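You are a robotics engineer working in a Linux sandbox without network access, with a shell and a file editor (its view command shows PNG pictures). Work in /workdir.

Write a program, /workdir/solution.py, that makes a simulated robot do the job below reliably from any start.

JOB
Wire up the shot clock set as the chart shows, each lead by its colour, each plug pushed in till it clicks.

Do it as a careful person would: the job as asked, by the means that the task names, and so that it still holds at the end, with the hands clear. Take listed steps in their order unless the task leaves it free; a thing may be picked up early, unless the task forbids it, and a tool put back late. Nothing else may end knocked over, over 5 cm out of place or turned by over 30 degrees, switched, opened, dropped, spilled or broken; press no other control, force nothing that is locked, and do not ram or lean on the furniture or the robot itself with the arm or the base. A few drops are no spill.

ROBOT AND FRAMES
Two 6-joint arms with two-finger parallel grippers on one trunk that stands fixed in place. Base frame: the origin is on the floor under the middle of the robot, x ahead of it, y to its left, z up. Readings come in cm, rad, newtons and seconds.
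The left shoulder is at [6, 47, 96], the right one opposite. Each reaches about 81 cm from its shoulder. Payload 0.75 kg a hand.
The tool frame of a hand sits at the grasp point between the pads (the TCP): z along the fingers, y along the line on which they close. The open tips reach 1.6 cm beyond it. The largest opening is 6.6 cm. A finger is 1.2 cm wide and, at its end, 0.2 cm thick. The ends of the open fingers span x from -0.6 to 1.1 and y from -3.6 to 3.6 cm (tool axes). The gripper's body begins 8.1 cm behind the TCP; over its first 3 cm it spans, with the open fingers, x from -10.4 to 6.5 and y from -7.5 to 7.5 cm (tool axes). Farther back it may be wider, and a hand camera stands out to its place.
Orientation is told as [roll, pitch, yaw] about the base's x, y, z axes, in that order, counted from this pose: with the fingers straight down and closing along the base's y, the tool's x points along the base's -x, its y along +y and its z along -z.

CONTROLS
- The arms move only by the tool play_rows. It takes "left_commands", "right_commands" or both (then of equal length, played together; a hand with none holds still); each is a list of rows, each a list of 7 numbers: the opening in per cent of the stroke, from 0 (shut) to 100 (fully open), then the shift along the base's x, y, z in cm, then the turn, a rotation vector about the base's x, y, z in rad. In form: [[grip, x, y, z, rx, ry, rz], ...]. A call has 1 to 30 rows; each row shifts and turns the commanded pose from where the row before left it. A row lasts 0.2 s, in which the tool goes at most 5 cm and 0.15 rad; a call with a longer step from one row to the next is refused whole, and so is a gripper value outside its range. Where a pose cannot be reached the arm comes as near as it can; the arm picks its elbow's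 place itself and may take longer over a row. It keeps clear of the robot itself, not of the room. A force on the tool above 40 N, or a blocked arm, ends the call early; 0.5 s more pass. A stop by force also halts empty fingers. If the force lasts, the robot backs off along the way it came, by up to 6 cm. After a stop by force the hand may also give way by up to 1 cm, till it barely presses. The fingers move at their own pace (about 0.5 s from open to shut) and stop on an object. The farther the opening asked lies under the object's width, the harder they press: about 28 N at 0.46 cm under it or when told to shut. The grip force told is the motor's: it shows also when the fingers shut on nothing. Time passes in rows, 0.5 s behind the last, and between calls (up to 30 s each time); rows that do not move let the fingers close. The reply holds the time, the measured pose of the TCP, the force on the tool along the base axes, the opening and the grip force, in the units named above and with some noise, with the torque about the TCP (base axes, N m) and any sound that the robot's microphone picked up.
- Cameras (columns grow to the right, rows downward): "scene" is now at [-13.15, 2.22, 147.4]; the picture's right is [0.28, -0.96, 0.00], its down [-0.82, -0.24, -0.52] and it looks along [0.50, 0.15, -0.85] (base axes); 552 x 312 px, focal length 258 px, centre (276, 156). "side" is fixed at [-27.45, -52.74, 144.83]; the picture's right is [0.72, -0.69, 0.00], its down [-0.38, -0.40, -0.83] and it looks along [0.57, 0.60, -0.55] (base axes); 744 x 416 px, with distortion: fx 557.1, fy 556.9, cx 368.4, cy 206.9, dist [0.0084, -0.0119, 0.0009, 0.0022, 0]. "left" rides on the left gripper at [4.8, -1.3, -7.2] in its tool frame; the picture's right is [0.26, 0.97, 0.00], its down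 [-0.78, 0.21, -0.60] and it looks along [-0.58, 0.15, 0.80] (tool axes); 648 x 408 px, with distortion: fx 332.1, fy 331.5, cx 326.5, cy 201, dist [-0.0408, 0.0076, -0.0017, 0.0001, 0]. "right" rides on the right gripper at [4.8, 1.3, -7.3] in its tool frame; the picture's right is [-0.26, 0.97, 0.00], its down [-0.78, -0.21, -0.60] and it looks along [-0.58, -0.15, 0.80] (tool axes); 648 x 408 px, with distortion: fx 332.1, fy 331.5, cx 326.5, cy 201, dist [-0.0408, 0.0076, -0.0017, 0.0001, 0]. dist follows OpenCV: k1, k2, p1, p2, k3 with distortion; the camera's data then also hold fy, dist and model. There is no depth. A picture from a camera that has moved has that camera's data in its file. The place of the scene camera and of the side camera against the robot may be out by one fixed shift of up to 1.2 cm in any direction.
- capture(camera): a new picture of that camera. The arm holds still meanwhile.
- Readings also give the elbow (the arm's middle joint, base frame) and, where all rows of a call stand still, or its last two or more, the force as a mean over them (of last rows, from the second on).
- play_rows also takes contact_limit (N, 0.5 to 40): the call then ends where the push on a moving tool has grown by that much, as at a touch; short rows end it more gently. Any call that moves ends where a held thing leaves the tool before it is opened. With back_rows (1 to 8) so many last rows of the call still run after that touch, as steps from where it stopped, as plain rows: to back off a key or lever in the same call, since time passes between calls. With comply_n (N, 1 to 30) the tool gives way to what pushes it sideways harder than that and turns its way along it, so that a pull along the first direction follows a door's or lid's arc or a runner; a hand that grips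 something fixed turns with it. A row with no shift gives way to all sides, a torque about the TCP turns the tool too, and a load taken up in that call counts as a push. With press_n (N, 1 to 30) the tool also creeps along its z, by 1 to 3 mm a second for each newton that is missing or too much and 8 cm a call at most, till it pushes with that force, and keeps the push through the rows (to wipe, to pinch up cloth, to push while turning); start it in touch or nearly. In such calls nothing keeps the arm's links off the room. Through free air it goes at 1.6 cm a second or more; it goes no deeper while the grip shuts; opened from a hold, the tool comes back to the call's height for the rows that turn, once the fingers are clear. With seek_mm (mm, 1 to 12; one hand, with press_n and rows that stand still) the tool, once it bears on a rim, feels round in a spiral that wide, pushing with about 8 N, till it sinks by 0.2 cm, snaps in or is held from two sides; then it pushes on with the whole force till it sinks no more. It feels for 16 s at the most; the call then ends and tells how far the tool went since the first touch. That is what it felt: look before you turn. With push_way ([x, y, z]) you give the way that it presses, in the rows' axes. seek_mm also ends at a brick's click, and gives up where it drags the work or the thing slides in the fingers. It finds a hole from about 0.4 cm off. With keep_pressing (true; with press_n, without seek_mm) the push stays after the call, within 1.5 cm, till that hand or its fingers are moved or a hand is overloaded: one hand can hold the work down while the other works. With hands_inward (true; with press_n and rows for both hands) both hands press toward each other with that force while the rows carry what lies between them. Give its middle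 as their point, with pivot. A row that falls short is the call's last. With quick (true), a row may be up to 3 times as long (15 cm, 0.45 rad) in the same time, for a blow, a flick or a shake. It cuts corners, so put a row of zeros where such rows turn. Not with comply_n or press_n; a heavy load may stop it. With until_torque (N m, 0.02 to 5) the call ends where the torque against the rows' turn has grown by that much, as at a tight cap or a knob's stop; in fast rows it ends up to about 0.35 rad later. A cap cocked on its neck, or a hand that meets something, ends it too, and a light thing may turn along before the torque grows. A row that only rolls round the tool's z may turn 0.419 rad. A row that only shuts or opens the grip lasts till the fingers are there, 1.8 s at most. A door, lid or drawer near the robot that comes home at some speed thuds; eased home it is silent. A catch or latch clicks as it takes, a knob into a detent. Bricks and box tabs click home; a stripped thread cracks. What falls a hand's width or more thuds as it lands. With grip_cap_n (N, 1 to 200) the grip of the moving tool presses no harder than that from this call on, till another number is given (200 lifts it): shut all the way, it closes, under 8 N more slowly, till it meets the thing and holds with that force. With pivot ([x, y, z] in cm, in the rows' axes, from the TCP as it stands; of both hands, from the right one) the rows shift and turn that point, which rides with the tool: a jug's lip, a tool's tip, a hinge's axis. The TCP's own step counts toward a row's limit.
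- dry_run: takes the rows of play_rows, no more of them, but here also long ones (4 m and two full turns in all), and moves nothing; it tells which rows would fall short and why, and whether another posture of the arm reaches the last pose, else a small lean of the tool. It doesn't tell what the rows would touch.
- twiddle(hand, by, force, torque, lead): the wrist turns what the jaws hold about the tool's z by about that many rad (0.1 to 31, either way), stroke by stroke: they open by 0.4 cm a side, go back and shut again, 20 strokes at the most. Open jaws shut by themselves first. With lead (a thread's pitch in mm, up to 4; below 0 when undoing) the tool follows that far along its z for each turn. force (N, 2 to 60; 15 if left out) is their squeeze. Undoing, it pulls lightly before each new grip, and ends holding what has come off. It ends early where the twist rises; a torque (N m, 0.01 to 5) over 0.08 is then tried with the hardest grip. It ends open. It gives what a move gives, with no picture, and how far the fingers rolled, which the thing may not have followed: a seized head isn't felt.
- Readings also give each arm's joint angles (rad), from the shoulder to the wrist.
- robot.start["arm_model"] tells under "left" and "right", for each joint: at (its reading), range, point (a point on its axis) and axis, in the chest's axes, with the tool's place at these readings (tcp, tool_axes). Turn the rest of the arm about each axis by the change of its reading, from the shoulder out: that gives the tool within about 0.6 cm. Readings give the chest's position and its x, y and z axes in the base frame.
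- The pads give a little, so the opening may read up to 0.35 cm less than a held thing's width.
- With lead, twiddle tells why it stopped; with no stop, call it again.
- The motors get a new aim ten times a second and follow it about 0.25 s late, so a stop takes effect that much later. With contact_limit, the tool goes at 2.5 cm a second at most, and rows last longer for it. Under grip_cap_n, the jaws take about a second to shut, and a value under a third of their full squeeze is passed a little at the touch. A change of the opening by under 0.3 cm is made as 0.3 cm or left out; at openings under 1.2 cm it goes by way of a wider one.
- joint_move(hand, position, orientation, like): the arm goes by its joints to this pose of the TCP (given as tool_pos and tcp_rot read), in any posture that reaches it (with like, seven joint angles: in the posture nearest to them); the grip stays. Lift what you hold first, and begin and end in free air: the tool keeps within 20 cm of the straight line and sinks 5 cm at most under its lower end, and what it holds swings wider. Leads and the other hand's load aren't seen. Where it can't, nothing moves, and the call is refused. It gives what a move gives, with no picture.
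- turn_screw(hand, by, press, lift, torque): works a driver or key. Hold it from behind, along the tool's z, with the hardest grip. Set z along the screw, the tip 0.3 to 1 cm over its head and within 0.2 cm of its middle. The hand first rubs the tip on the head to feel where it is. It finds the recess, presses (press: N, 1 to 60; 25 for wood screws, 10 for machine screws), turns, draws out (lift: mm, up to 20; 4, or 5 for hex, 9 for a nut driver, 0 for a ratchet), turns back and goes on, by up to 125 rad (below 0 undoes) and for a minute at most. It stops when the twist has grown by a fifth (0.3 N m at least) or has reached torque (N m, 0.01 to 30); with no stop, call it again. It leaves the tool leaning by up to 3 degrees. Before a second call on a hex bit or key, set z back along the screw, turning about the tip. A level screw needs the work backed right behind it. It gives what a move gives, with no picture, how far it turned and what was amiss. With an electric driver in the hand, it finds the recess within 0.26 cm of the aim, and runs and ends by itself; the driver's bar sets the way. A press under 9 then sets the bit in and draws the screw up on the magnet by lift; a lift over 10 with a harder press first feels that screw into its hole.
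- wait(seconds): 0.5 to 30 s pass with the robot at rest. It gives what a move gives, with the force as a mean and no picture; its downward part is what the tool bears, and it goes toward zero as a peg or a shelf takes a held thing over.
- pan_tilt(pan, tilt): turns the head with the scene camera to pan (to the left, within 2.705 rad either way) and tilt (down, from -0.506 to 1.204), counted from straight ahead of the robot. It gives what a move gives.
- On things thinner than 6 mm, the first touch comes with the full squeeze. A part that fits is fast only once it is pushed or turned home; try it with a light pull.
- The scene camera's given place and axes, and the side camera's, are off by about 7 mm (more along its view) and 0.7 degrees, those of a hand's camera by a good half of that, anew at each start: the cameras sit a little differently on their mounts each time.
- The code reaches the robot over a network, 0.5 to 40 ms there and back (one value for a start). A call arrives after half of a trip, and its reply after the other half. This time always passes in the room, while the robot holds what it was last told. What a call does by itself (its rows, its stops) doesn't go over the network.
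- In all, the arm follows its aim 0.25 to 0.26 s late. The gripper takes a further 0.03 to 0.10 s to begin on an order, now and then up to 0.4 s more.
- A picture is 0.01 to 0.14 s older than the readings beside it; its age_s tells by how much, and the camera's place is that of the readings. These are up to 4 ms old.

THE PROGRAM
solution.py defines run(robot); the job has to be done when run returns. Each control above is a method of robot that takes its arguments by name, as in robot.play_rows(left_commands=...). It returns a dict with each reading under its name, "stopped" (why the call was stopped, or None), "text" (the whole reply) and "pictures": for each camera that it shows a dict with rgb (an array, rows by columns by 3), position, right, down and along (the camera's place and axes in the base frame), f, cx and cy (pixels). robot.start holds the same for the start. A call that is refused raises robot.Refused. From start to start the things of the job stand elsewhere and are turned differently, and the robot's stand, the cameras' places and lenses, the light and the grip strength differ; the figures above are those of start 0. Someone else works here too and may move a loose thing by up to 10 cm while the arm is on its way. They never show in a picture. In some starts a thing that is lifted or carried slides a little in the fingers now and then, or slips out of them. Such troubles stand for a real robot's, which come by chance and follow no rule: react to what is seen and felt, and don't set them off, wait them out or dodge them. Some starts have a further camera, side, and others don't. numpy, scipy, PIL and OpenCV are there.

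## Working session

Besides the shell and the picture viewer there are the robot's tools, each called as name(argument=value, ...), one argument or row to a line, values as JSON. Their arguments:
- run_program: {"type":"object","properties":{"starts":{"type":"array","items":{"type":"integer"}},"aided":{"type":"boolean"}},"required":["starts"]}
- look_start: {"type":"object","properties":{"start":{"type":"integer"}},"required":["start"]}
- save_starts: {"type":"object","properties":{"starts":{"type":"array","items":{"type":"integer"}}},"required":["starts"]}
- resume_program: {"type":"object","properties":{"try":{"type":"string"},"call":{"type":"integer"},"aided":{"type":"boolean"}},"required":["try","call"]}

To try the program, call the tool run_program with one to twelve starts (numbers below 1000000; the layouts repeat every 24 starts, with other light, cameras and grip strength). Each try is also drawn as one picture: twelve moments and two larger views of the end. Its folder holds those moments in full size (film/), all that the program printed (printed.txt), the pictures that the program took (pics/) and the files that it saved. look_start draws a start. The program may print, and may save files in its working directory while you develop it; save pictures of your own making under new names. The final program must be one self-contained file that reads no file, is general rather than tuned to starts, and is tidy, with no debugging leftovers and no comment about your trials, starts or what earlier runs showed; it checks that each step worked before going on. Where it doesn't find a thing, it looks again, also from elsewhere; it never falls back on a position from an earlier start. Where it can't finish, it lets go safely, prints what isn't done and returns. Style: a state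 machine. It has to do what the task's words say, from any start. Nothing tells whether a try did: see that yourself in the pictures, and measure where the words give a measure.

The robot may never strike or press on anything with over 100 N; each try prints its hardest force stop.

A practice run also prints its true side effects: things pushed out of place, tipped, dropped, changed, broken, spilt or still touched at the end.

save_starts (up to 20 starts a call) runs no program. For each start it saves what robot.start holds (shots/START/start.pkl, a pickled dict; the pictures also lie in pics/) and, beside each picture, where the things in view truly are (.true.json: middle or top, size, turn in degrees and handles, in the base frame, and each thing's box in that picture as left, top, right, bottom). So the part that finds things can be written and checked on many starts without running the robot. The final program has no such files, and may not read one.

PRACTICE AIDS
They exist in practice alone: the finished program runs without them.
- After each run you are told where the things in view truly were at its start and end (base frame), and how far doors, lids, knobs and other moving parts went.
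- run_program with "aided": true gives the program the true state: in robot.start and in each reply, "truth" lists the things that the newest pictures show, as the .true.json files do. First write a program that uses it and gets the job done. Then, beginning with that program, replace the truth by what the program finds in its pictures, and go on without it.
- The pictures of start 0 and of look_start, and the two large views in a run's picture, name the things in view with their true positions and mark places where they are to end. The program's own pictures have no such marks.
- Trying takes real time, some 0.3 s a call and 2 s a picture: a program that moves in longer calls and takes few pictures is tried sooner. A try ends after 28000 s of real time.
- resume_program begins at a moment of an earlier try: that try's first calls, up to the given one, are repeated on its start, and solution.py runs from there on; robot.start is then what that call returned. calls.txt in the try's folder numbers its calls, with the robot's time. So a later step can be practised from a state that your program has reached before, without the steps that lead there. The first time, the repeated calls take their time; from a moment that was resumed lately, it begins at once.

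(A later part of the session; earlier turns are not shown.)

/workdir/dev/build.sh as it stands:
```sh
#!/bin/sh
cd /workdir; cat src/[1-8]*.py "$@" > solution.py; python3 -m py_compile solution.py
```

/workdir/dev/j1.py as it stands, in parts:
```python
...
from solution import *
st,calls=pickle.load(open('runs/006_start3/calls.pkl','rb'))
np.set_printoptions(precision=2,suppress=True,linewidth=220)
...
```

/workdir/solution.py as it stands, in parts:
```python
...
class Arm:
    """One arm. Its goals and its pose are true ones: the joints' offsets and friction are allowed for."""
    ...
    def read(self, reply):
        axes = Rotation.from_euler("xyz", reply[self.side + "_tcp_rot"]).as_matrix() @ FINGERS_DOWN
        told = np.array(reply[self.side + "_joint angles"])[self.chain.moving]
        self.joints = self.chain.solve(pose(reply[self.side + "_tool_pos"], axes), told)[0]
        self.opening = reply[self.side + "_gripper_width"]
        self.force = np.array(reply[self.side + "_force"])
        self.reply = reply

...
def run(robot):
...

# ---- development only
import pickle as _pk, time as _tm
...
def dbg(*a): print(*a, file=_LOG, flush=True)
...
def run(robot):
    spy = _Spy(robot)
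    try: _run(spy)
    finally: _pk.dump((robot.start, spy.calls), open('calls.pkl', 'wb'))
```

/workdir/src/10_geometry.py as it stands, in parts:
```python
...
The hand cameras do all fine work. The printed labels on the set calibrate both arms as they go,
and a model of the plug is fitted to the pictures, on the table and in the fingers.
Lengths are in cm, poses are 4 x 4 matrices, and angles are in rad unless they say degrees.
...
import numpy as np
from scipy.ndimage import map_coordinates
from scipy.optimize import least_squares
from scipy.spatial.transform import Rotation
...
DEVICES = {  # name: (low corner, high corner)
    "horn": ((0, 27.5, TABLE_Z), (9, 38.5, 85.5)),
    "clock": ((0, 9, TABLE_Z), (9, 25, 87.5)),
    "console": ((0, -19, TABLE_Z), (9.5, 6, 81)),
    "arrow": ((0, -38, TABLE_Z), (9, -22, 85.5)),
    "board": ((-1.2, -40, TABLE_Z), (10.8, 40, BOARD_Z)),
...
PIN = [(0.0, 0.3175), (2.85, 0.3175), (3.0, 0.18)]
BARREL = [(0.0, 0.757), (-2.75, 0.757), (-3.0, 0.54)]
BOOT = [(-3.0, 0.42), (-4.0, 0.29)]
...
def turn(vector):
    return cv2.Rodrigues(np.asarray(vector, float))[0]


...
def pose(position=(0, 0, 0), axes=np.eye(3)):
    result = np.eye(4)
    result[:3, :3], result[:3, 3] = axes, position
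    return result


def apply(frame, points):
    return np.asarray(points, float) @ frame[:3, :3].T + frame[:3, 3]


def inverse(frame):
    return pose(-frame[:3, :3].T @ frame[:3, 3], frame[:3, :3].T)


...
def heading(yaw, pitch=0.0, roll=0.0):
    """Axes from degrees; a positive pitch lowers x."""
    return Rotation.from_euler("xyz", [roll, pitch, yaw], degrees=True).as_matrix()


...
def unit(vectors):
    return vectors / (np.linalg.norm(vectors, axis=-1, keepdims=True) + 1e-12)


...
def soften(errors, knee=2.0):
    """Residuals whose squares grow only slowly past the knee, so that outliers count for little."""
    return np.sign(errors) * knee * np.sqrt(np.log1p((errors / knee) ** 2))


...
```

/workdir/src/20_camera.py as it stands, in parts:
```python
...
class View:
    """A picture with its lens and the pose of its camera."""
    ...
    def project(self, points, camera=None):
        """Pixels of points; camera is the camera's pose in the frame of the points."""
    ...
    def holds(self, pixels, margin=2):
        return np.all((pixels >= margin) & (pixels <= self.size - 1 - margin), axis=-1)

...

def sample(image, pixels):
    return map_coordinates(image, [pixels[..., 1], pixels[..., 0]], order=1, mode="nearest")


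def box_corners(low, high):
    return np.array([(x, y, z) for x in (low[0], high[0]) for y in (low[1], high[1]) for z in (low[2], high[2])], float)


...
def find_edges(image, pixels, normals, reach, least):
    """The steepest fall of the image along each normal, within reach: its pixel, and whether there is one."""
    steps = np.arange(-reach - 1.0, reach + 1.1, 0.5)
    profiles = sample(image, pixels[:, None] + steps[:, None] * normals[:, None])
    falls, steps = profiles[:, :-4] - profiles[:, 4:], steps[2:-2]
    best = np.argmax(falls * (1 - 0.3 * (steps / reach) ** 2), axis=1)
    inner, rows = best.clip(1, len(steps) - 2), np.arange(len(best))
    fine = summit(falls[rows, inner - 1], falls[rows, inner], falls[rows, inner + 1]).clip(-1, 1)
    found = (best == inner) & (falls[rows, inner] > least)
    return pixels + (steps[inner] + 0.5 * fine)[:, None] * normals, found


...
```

View /workdir/dev/a.png

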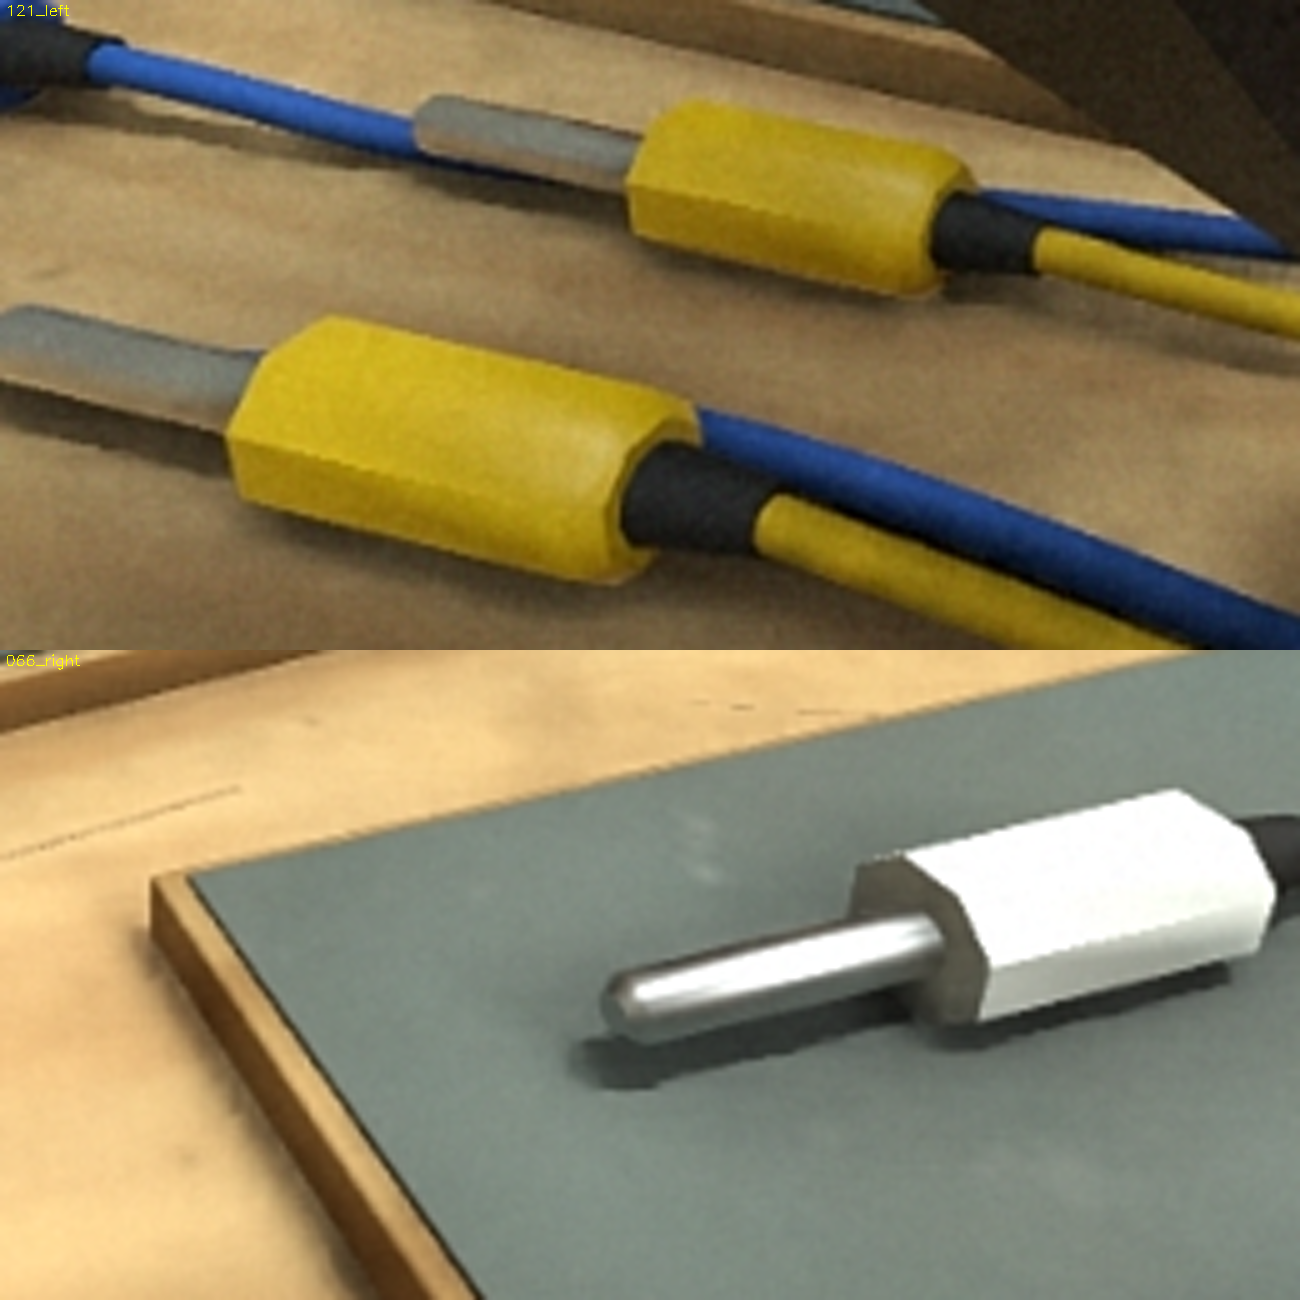

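```bash
cd /workdir && python3 - <<'E'
import re
s=open('src/20_camera.py').read()
s=s.replace('''def sample(image, pixels):
    return map_coordinates(image, [pixels[..., 1], pixels[..., 0]], order=1, mode="nearest")
''','''def sample(image, pixels):
    """The image's values at a table of pixels."""
    return cv2.remap(image, pixels.astype(np.float32), None, cv2.INTER_LINEAR, borderMode=cv2.BORDER_REPLICATE)
''')
s=s.replace('''    """The steepest fall of the image along each normal, within reach: its pixel, and whether there is one."""''',
'''    """The steepest fall (in colour: change) along each normal, within reach: its pixel, and whether there is one."""''')
s=s.replace('''    falls, steps = profiles[:, :-4] - profiles[:, 4:], steps[2:-2]
''','''    falls, steps = profiles[:, :-4] - profiles[:, 4:], steps[2:-2]
    if falls.ndim == 3:
        falls = np.linalg.norm(falls, axis=2)
''')
s=s.replace("steps = np.arange(-reach - 1.0, reach + 1.1, 0.5)","steps = np.arange(-reach - 1.0, reach + 1.1, 0.5)")
open('src/20_camera.py','w').write(s)
s=open('src/10_geometry.py').read()
s=s.replace("from scipy.ndimage import map_coordinates\n","")
open('src/10_geometry.py','w').write(s)
E
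cat > src/40_plug.py <<'E'
# ---------------------------------------------------------------------------- plugs in the picture

def colour_score(rgb, colour):
    """About 1 where a pixel has a lead's colour, about 0 on wood and on dark things."""
    red, green, blue = np.moveaxis(cv2.GaussianBlur(rgb, (0, 0), 0.7), -1, 0)
    if colour == "red":
        score = ((red - np.maximum(green, blue)) / (red + 12) - 0.25) / 0.3
    elif colour == "blue":
        score = ((blue - red) / (blue + 15) - 0.15) / 0.35
    elif colour == "yellow":
        score = ((np.minimum(green, red) - blue) / (green + 10) - 0.45) / 0.3 * np.clip((green / (red + 1) - 0.55) / 0.15, 0, 1)
    else:
        score = (np.minimum(np.minimum(red, green), blue) - 100) / 90
    return np.clip(score, 0, 1)


def lathe(profile, sides):
    angles = (np.arange(sides) + 0.5) * 2 * np.pi / sides
    return np.array([(x, radius * np.cos(a), radius * np.sin(a)) for x, radius in profile for a in angles])


PARTS = {"pin": lathe(PIN, 16), "barrel": lathe(BARREL, 8), "boot": lathe(BOOT, 12)}


def contour(view, camera):
    """The outline of each part of a plug, as its points, their pixels and the outward normals there."""
    eye, covered, result = camera[0, 3], [], {}
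    for name, corners in sorted(PARTS.items(), key=lambda part: max(part[1][:, 0].min() - eye, eye - part[1][:, 0].max())):
        flat = view.project(corners, camera).astype(np.float32)
        order = cv2.convexHull(flat, returnPoints=False)[:, 0]
        points, normals = [], []
        for a, b in zip(order, np.roll(order, -1)):
            count = max(1, round(np.linalg.norm(flat[b] - flat[a]) / 2))
            points += [corners[a] + (corners[b] - corners[a]) * (i + 0.5) / count for i in range(count)]
            normals += [unit(flat[b] - flat[a])[::-1] * (1, -1)] * count
        points, normals = np.array(points), np.array(normals)
        pixels = view.project(points, camera)
        shown = view.holds(pixels) & [all(cv2.pointPolygonTest(hull, pixel, True) < -1.5 for hull in covered)
                                      for pixel in map(tuple, pixels)]
        shown &= sample(view.fingers.astype(np.uint8), pixels[None])[0] == 0
        result[name] = points[shown], pixels[shown], normals[shown]
        covered.append(flat[order])
    return result


def fit_plug(sights, colour, guess, spread, reaches=(8, 5, 3, 2, 2)):
    """Fits the plug's outline to views, each given with its camera's pose in the frame of the guess.

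    spread tells how far off the guess may be in its own axes. Gives the pose and the share of
    the barrel's outline that was found there.
    """
    images = [{"barrel": colour_score(view.rgb, colour), "pin": cv2.GaussianBlur(view.rgb, (0, 0), 0.7),
               "boot": -np.minimum(cv2.GaussianBlur(view.rgb.max(2), (0, 0), 0.7), 90)} for view, _ in sights]
    least = {"barrel": 0.2, "boot": 6, "pin": 12}

    def placed(step):
        return guess @ pose(step[:3], turn(step[3:] * (0, 1, 1)) @ turn(step[3:] * (1, 0, 0)))

    step = np.zeros(6)
    for reach in reaches:
        pairs = []
        for (view, camera), image in zip(sights, images):
            for name, (points, pixels, normals) in contour(view, inverse(placed(step)) @ camera).items():
                if len(points) and (name != "pin" or reach <= 3):
                    edges, found = find_edges(image[name], pixels, normals, reach, least[name])
                    if reach <= 2:
                        edges, sharp = find_edges(image["pin"], edges, normals, 2, 8)
                        found &= sharp
                    pairs.append((name, view, camera, points, edges, normals, found))

        def misses(trial, only=None):
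            frame = placed(trial)
            return np.concatenate([[]] + [((view.project(apply(frame, points), camera) - edges) * normals).sum(1)[found]
                                          for name, view, camera, points, edges, normals, found in pairs if only in (None, name)])

        step = least_squares(lambda trial: np.r_[soften(misses(trial) * 4 / reach, 1.0) / 2, trial / spread], step).x
    expected = sum(len(pair[3]) for pair in pairs if pair[0] == "barrel")
    return placed(step), np.sum(np.abs(misses(step, "barrel")) < 1) / max(expected, 12)
E
dev/build.sh
cat > dev/replay.py <<'E'
import pickle,sys,importlib.util,numpy as np,cv2,os
sys.path.insert(0,'/workdir')
np.set_printoptions(precision=2,suppress=True,linewidth=220)
def load(path,cut=True):
    src=open(path).read()
    if cut and '# ---- development only' in src: src=src[:src.index('# ---- development only')]+'\ndef dbg(*a): pass\n'
    import types; m=types.ModuleType('sol'+str(abs(hash(path)))); sys.modules[m.__name__]=m; exec(compile(src,path,'exec'),m.__dict__); return m
class Fake:
    class Refused(Exception): pass
    def __init__(s,d): s.start,s.calls=pickle.load(open(d+'/calls.pkl','rb')); s.i=0
    def __getattr__(s,n):
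        def f(**k):
            m,kk,e=s.calls[s.i]; s.i+=1; assert m==n,(s.i,m,n)
            e=dict(e)
            if 'pictures' in e: e['pictures']={c:{**p,'rgb':cv2.imdecode(p['rgb'],1)} for c,p in e['pictures'].items()}
            return e
        return f
def overlay(S,view,camera,img=None,sc=4,col=(0,255,0)):
    c=S.contour(view,camera); allp=np.vstack([v[1] for v in c.values()]+[view.project([[0,0,0]],camera)])
    mid=((allp.min(0)+allp.max(0))/2).round().astype(int); h=max(45,int(np.ptp(allp,axis=0).max()/2+12)); sc=360/(2*h)
    M=np.array([[-sc,0,180+sc*mid[0]],[0,-sc,180+sc*mid[1]]])
    im=cv2.warpAffine(view.rgb[...,::-1].astype(np.uint8),M,(360,360),flags=cv2.INTER_CUBIC)
    for p in allp[:-1]: cv2.circle(im,tuple((16*(M@[*p,1])).round().astype(int)),12,col,-1,cv2.LINE_AA,4)
    return im
def sheet(ims,cols,out='/workdir/dev/a.png'):
    ims=list(ims)
    while len(ims)%cols: ims.append(ims[0]*0)
    cv2.imwrite(out,np.vstack([np.hstack(ims[j:j+cols]) for j in range(0,len(ims),cols)]))
E
cat > dev/p1.py <<'E'
from replay import *
d='/workdir/runs/006_start3'
O=load(d+'/solution.py'); r=Fake(d); V={}
look=O.Arm.look
def lk(a):
    v=look(a); V[r.i]=dict(v.__dict__,mount=a.mount,opening=a.opening,frame=a.survey.frame); V[r.i]['obj']=v; return v
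O.Arm.look=lk; O.run(r)
for k,v in V.items(): v['pose']=v.pop('obj').pose
pickle.dump(V,open('/workdir/dev/v006.pkl','wb')); print(list(V))
E
cd dev && python3 p1.py
cat > p2.py <<'E'
from replay import *
S=load('/workdir/solution.py'); from types import SimpleNamespace
globals().update({k:v for k,v in S.__dict__.items() if k[0]!='_'})
V={}
for k,d in pickle.load(open('v006.pkl','rb')).items(): v=View.__new__(View); v.__dict__.update(d); V[k]=v
ims=[]; import time
def go(keys,col,g,sp,hand=False,**k):
    t=time.time(); s=[(V[k],V[k].mount if hand else V[k].pose) for k in keys]
    p,q=fit_plug(s,col,g,np.array(sp),**k); print(keys,col,p[:3,3],Rotation.from_matrix(p[:3,:3]).as_euler('xyz',degrees=True),'tip',apply(p,[3,0,0]),round(q,2),round(time.time()-t,2))
    for v,c in s: ims.append(overlay(S,v,inverse(p)@c))
    return p
T=[1,1,.2,.4,.05,.2]
a=go([94],'red',pose((34.4,40.3,73.7),heading(102)),T,reaches=(14,8,5,3,2,2))
y1=go([94],'yellow',pose((41.4,37.5,73.7),heading(95)),T,reaches=(14,8,5,3,2,2))
y2=go([94],'yellow',pose((45.7,37.8,73.7),heading(95)),T,reaches=(14,8,5,3,2,2))
for k in ([99],[102],[107],[99,102]): b=go(k,'red',a,T,reaches=(20,12,8,5,3,2,2))
for k in (121,129): go([k],'yellow',y1,T,reaches=(20,12,8,5,3,2,2)); go([k],'yellow',y2,T,reaches=(20,12,8,5,3,2,2))
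h=V[107].mount@inverse(V[107].pose)@b; h[1,3]=0; print('hold',h[:3,3],Rotation.from_matrix(h[:3,:3]).as_euler('xyz',degrees=True))
for k in (109,111,121,129,137): go([k],'red',h,[.4,.1,.4,.4,.15,.1],True,reaches=(14,8,5,3,2,2))
sheet(ims,5)
E
python3 p2.py
```

```text
[6, 8, 15, 22, 29, 36, 43, 51, 58, 65, 72, 79, 82, 86, 89, 93, 95, 97, 105, 112, 119]Traceback (most recent call last):
  File "/workdir/dev/p2.py", line 13, in <module>
    a=go([94],'red',pose((34.4,40.3,73.7),heading(102)),T,reaches=(14,8,5,3,2,2))
  File "/workdir/dev/p2.py", line 8, in go
    t=time.time(); s=[(V[k],V[k].mount if hand else V[k].pose) for k in keys]
                       ~^^^
KeyError: 94
```

View /workdir/dev/a.png

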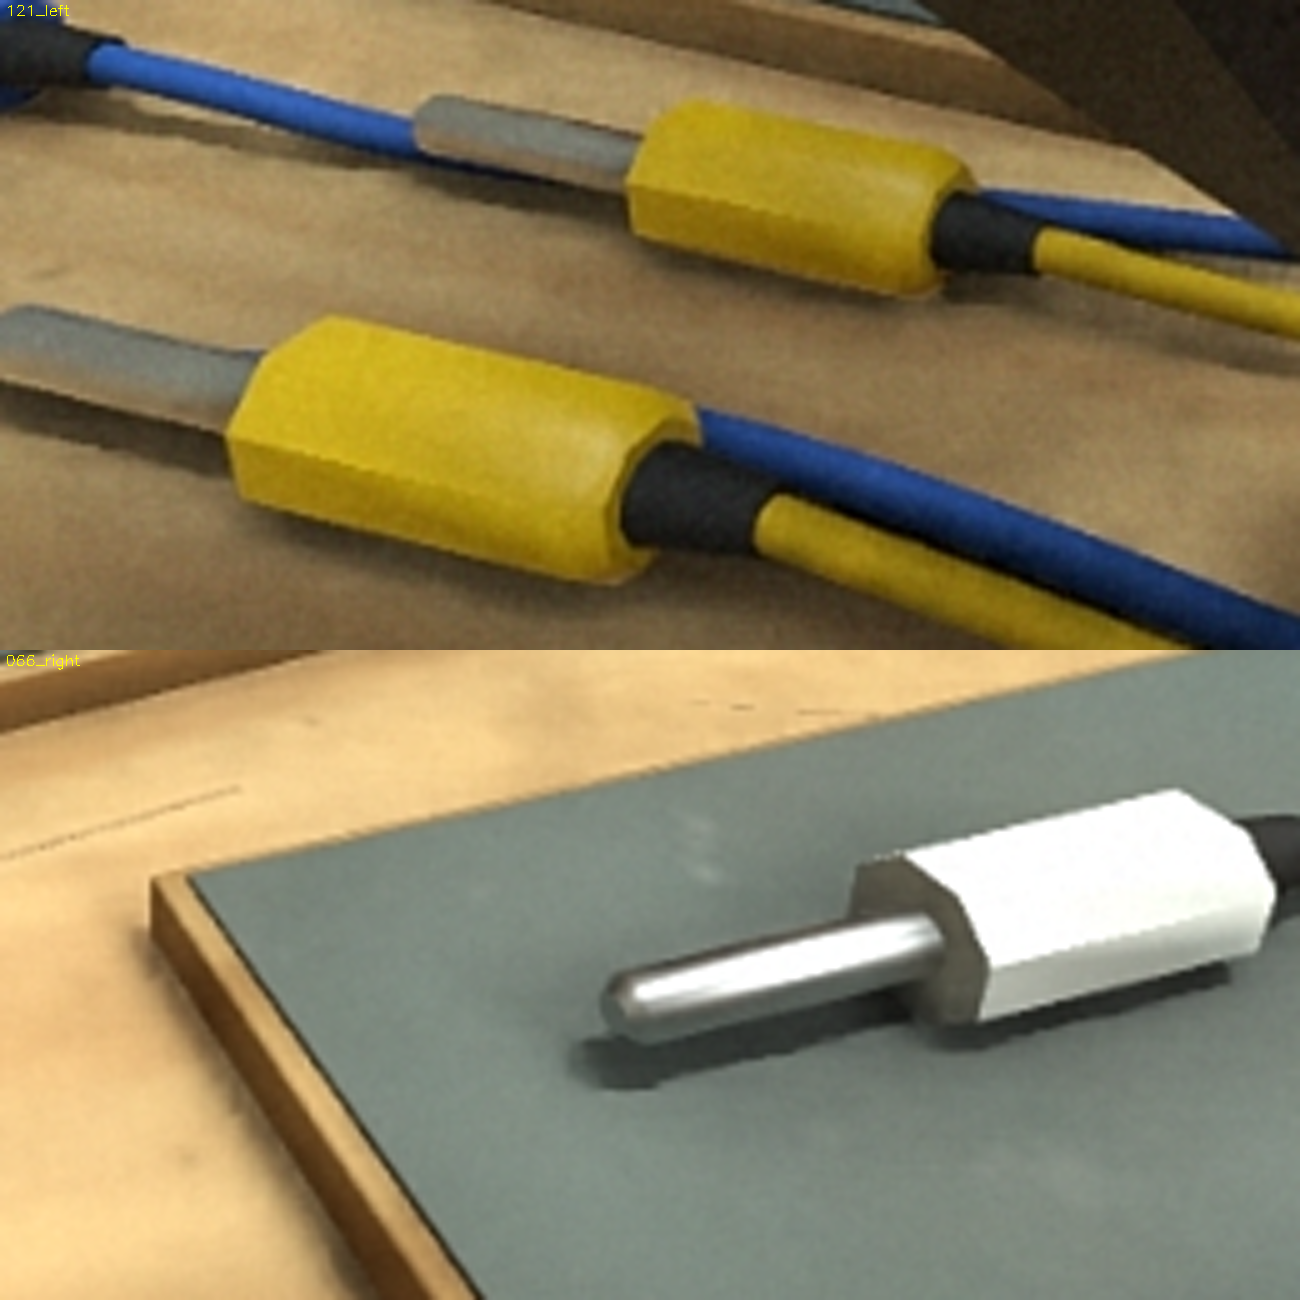

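```bash
cd /workdir && sed -n 1,20p runs/006_start3/calls.txt; cd dev; sed -i 's/V\[k\]=v$/V[dict(zip([82,86,89,93,95,97,105,112,119],[94,99,102,107,109,111,121,129,137])).get(k,-k)]=v/' p2.py; python3 p2.py
```

```text
1 1.9 s play_rows
2 3.2 s play_rows
3 4.3 s pan_tilt
4 4.3 s capture
5 6.0 s play_rows
6 6.0 s capture
7 8.0 s play_rows
8 8.0 s capture
9 9.3 s play_rows
10 10.3 s play_rows
11 11.2 s play_rows
12 12.1 s play_rows
13 13.0 s play_rows
14 13.9 s play_rows
15 13.9 s capture
16 16.1 s play_rows
17 17.1 s play_rows
18 18.0 s play_rows
19 18.9 s play_rows
20 19.8 s play_rows
[94] red [33.35 40.27 73.64] [  3.22   2.56 101.49] tip [32.76 43.21 73.51] 1.0 0.1
[94] yellow [40.24 37.45 73.58] [13.92  2.97 96.32] tip [39.91 40.43 73.43] 1.0 0.13
[94] yellow [44.56 37.85 73.65] [15.95  0.69 93.86] tip [44.36 40.85 73.61] 0.92 0.12
[99] red [33.35 40.18 73.58] [ -3.46   1.55 102.06] tip [32.72 43.11 73.49] 0.81 0.13
[102] red [33.31 40.27 73.53] [ -2.21   0.87 102.18] tip [32.68 43.21 73.49] 0.75 0.17
[107] red [33.5  40.52 73.42] [  0.43  -0.2  103.1 ] tip [32.82 43.44 73.43] 0.69 0.22
[99, 102] red [33.33 40.24 73.55] [ -3.41   1.18 102.1 ] tip [32.7  43.17 73.48] 0.8 0.27
[121] yellow [40.02 37.22 73.7 ] [ 4.05  1.85 94.77] tip [39.77 40.21 73.6 ] 0.99 0.14
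[121] yellow [44.32 37.77 73.57] [24.95  1.51 94.4 ] tip [44.09 40.76 73.49] 0.96 0.12
[129] yellow [40.2  37.43 73.49] [24.21  2.38 95.6 ] tip [39.91 40.42 73.37] 0.86 0.12
[129] yellow [44.32 37.72 73.64] [36.18  1.65 94.61] tip [44.08 40.71 73.55] 0.99 0.13
hold [-1.45  0.    2.87] [ 176.72  -30.87 -179.25]
[109] red [-1.54  0.03  3.03] [-175.69  -29.97  179.62] tip [-4.13  0.05  4.53] 0.89 0.11
[111] red [-1.49  0.01  2.96] [-177.65  -30.23  179.81] tip [-4.08  0.02  4.47] 0.96 0.12
[121] red [-1.53  0.03  3.  ] [-176.63  -29.67  179.33] tip [-4.14  0.06  4.48] 0.83 0.14
[129] red [-1.54  0.04  3.02] [-177.84  -29.72  179.18] tip [-4.15  0.08  4.51] 0.8 0.11
[137] red [-1.56  0.08  3.09] [-178.46  -29.42  178.63] tip [-4.17  0.14  4.56] 0.66 0.1
```

View /workdir/dev/a.png

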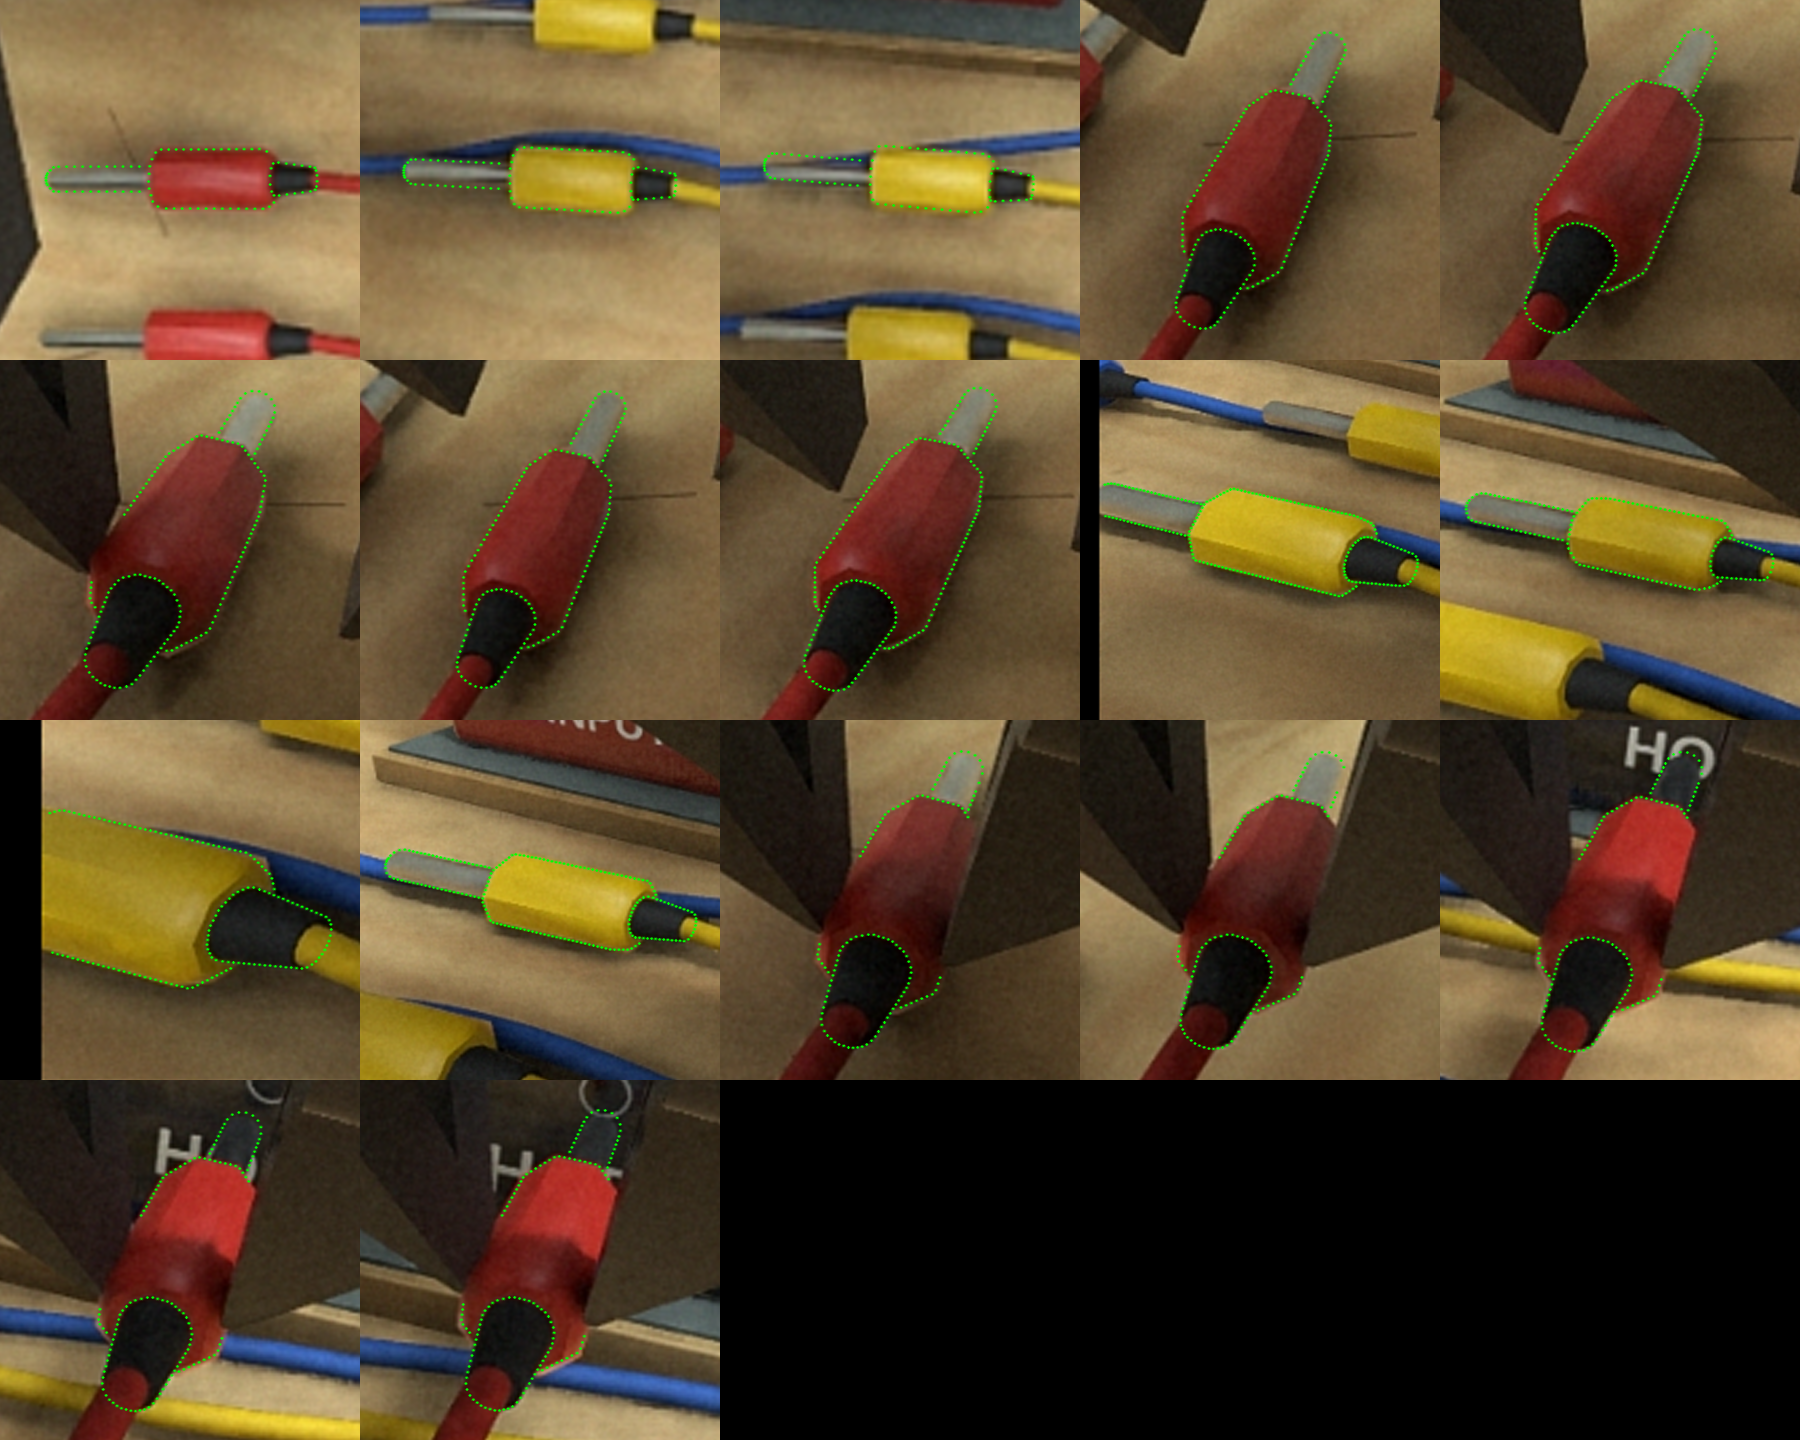

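```bash
cd /workdir/dev && cat > p3.py <<'E'
exec(open('p2.py').read().split("T=[1,1")[0])
h=pose((-1.53,0.03,3.0),Rotation.from_euler('xyz',[-177,-29.7,179.5],degrees=True).as_matrix())
v=V[137]; P=v.pose@inverse(v.mount)@h; print('held centre',apply(P,[-.5,0,0]),'tip in set',apply(inverse(v.frame)@P,[3,0,0]))
out=[]
for k in (94,129,137,-15):
    v=V[k]; im=v.rgb[...,::-1].astype(np.uint8).copy(); im=cv2.resize(im,None,fx=1.5,fy=1.5)
    for lo,hi in DEVICES.values():
        C=box_corners(lo,hi)
        for i in range(8):
            for b in (1,2,4):
                if not i&b:
                    L=apply(v.frame,np.linspace(C[i],C[i|b],60)); ok=((L-v.pose[:3,3])@v.pose[:3,2])>2
                    for p in v.project(L)[ok]: cv2.circle(im,tuple(((p+.5)*1.5).astype(int)),1,(0,255,0),-1)
    out.append(im[::-1,::-1])
sheet(out,2)
st,calls=pickle.load(open('../runs/006_start3/calls.pkl','rb'))
for t in calls[-1][2]['truth']: print({k:v for k,v in t.items() if k!='corners'})
E
python3 p3.py
```

```text
held centre [46.26 27.84 76.78] tip in set [ 0.   21.39 77.07]
{'name': 'blue lead', 'centre': [44.8, 30.7, 73.3], 'top_z': 73.8}
{'name': 'blue plug', 'centre': [39.7, 46.8, 73.8], 'size': [1.4, 1.4, 7.0], 'yaw': 13.0, 'tilt': 90, 'foot_top_z': [72.9, 74.6]}
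{'name': 'blue plug', 'centre': [43.8, 47.7, 73.7], 'size': [1.4, 1.4, 7.0], 'yaw': 2.0, 'tilt': 90, 'foot_top_z': [73.0, 74.4]}
{'name': 'red lead', 'centre': [29.6, 21.3, 74.0], 'top_z': 76.9}
{'name': 'red plug', 'centre': [30.6, 38.5, 73.7], 'size': [1.4, 1.4, 7.0], 'yaw': 179.0, 'tilt': 90, 'foot_top_z': [73.0, 74.4]}
{'name': 'red plug', 'centre': [47.1, 27.5, 77.0], 'size': [1.4, 1.4, 7.0], 'yaw': 71.0, 'tilt': 91, 'foot_top_z': [76.2, 77.7]}
{'name': 'yellow lead', 'centre': [44.3, 20.1, 73.4], 'top_z': 73.7}
{'name': 'yellow plug', 'centre': [41.1, 36.7, 73.7], 'size': [1.4, 1.4, 7.0], 'yaw': 35.0, 'tilt': 90, 'foot_top_z': [73.0, 74.4]}
{'name': 'yellow plug', 'centre': [45.4, 37.1, 73.7], 'size': [1.4, 1.4, 7.0], 'yaw': 6.0, 'tilt': 90, 'foot_top_z': [73.0, 74.5]}
{'name': 'white lead', 'centre': [38.3, -26.7, 74.3], 'top_z': 75.1}
{'name': 'white plug', 'centre': [42.3, -11.9, 74.8], 'size': [1.4, 1.4, 7.0], 'yaw': -2.0, 'tilt': 90, 'foot_top_z': [74.0, 75.5]}
{'name': 'shot clock', 'centre': [55.2, 23.4, 80.8], 'size': [16.0, 9.0, 13.5], 'yaw': -88.0, 'tilt': 0, 'foot_top_z': [74.0, 87.5]}
{'name': 'game horn', 'centre': [54.6, 39.3, 79.8], 'size': [11.0, 9.0, 11.5], 'yaw': -88.0, 'tilt': 0, 'foot_top_z': [74.0, 85.5]}
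{'name': 'hand switch board', 'centre': [38.4, -23.8, 73.5], 'size': [36.0, 15.0, 1.0], 'yaw': -92.0, 'tilt': 0, 'foot_top_z': [73.0, 74.0]}
{'name': 'shot clock set board', 'centre': [56.2, 6.4, 73.5], 'size': [80.0, 12.0, 1.0], 'yaw': -88.0, 'tilt': 0, 'foot_top_z': [73.0, 74.0]}
{'name': 'hand switch', 'centre': [35.3, -11.7, 75.3], 'size': [7.0, 3.2, 2.6], 'yaw': -92.0, 'tilt': 0, 'foot_top_z': [74.0, 76.6]}
```

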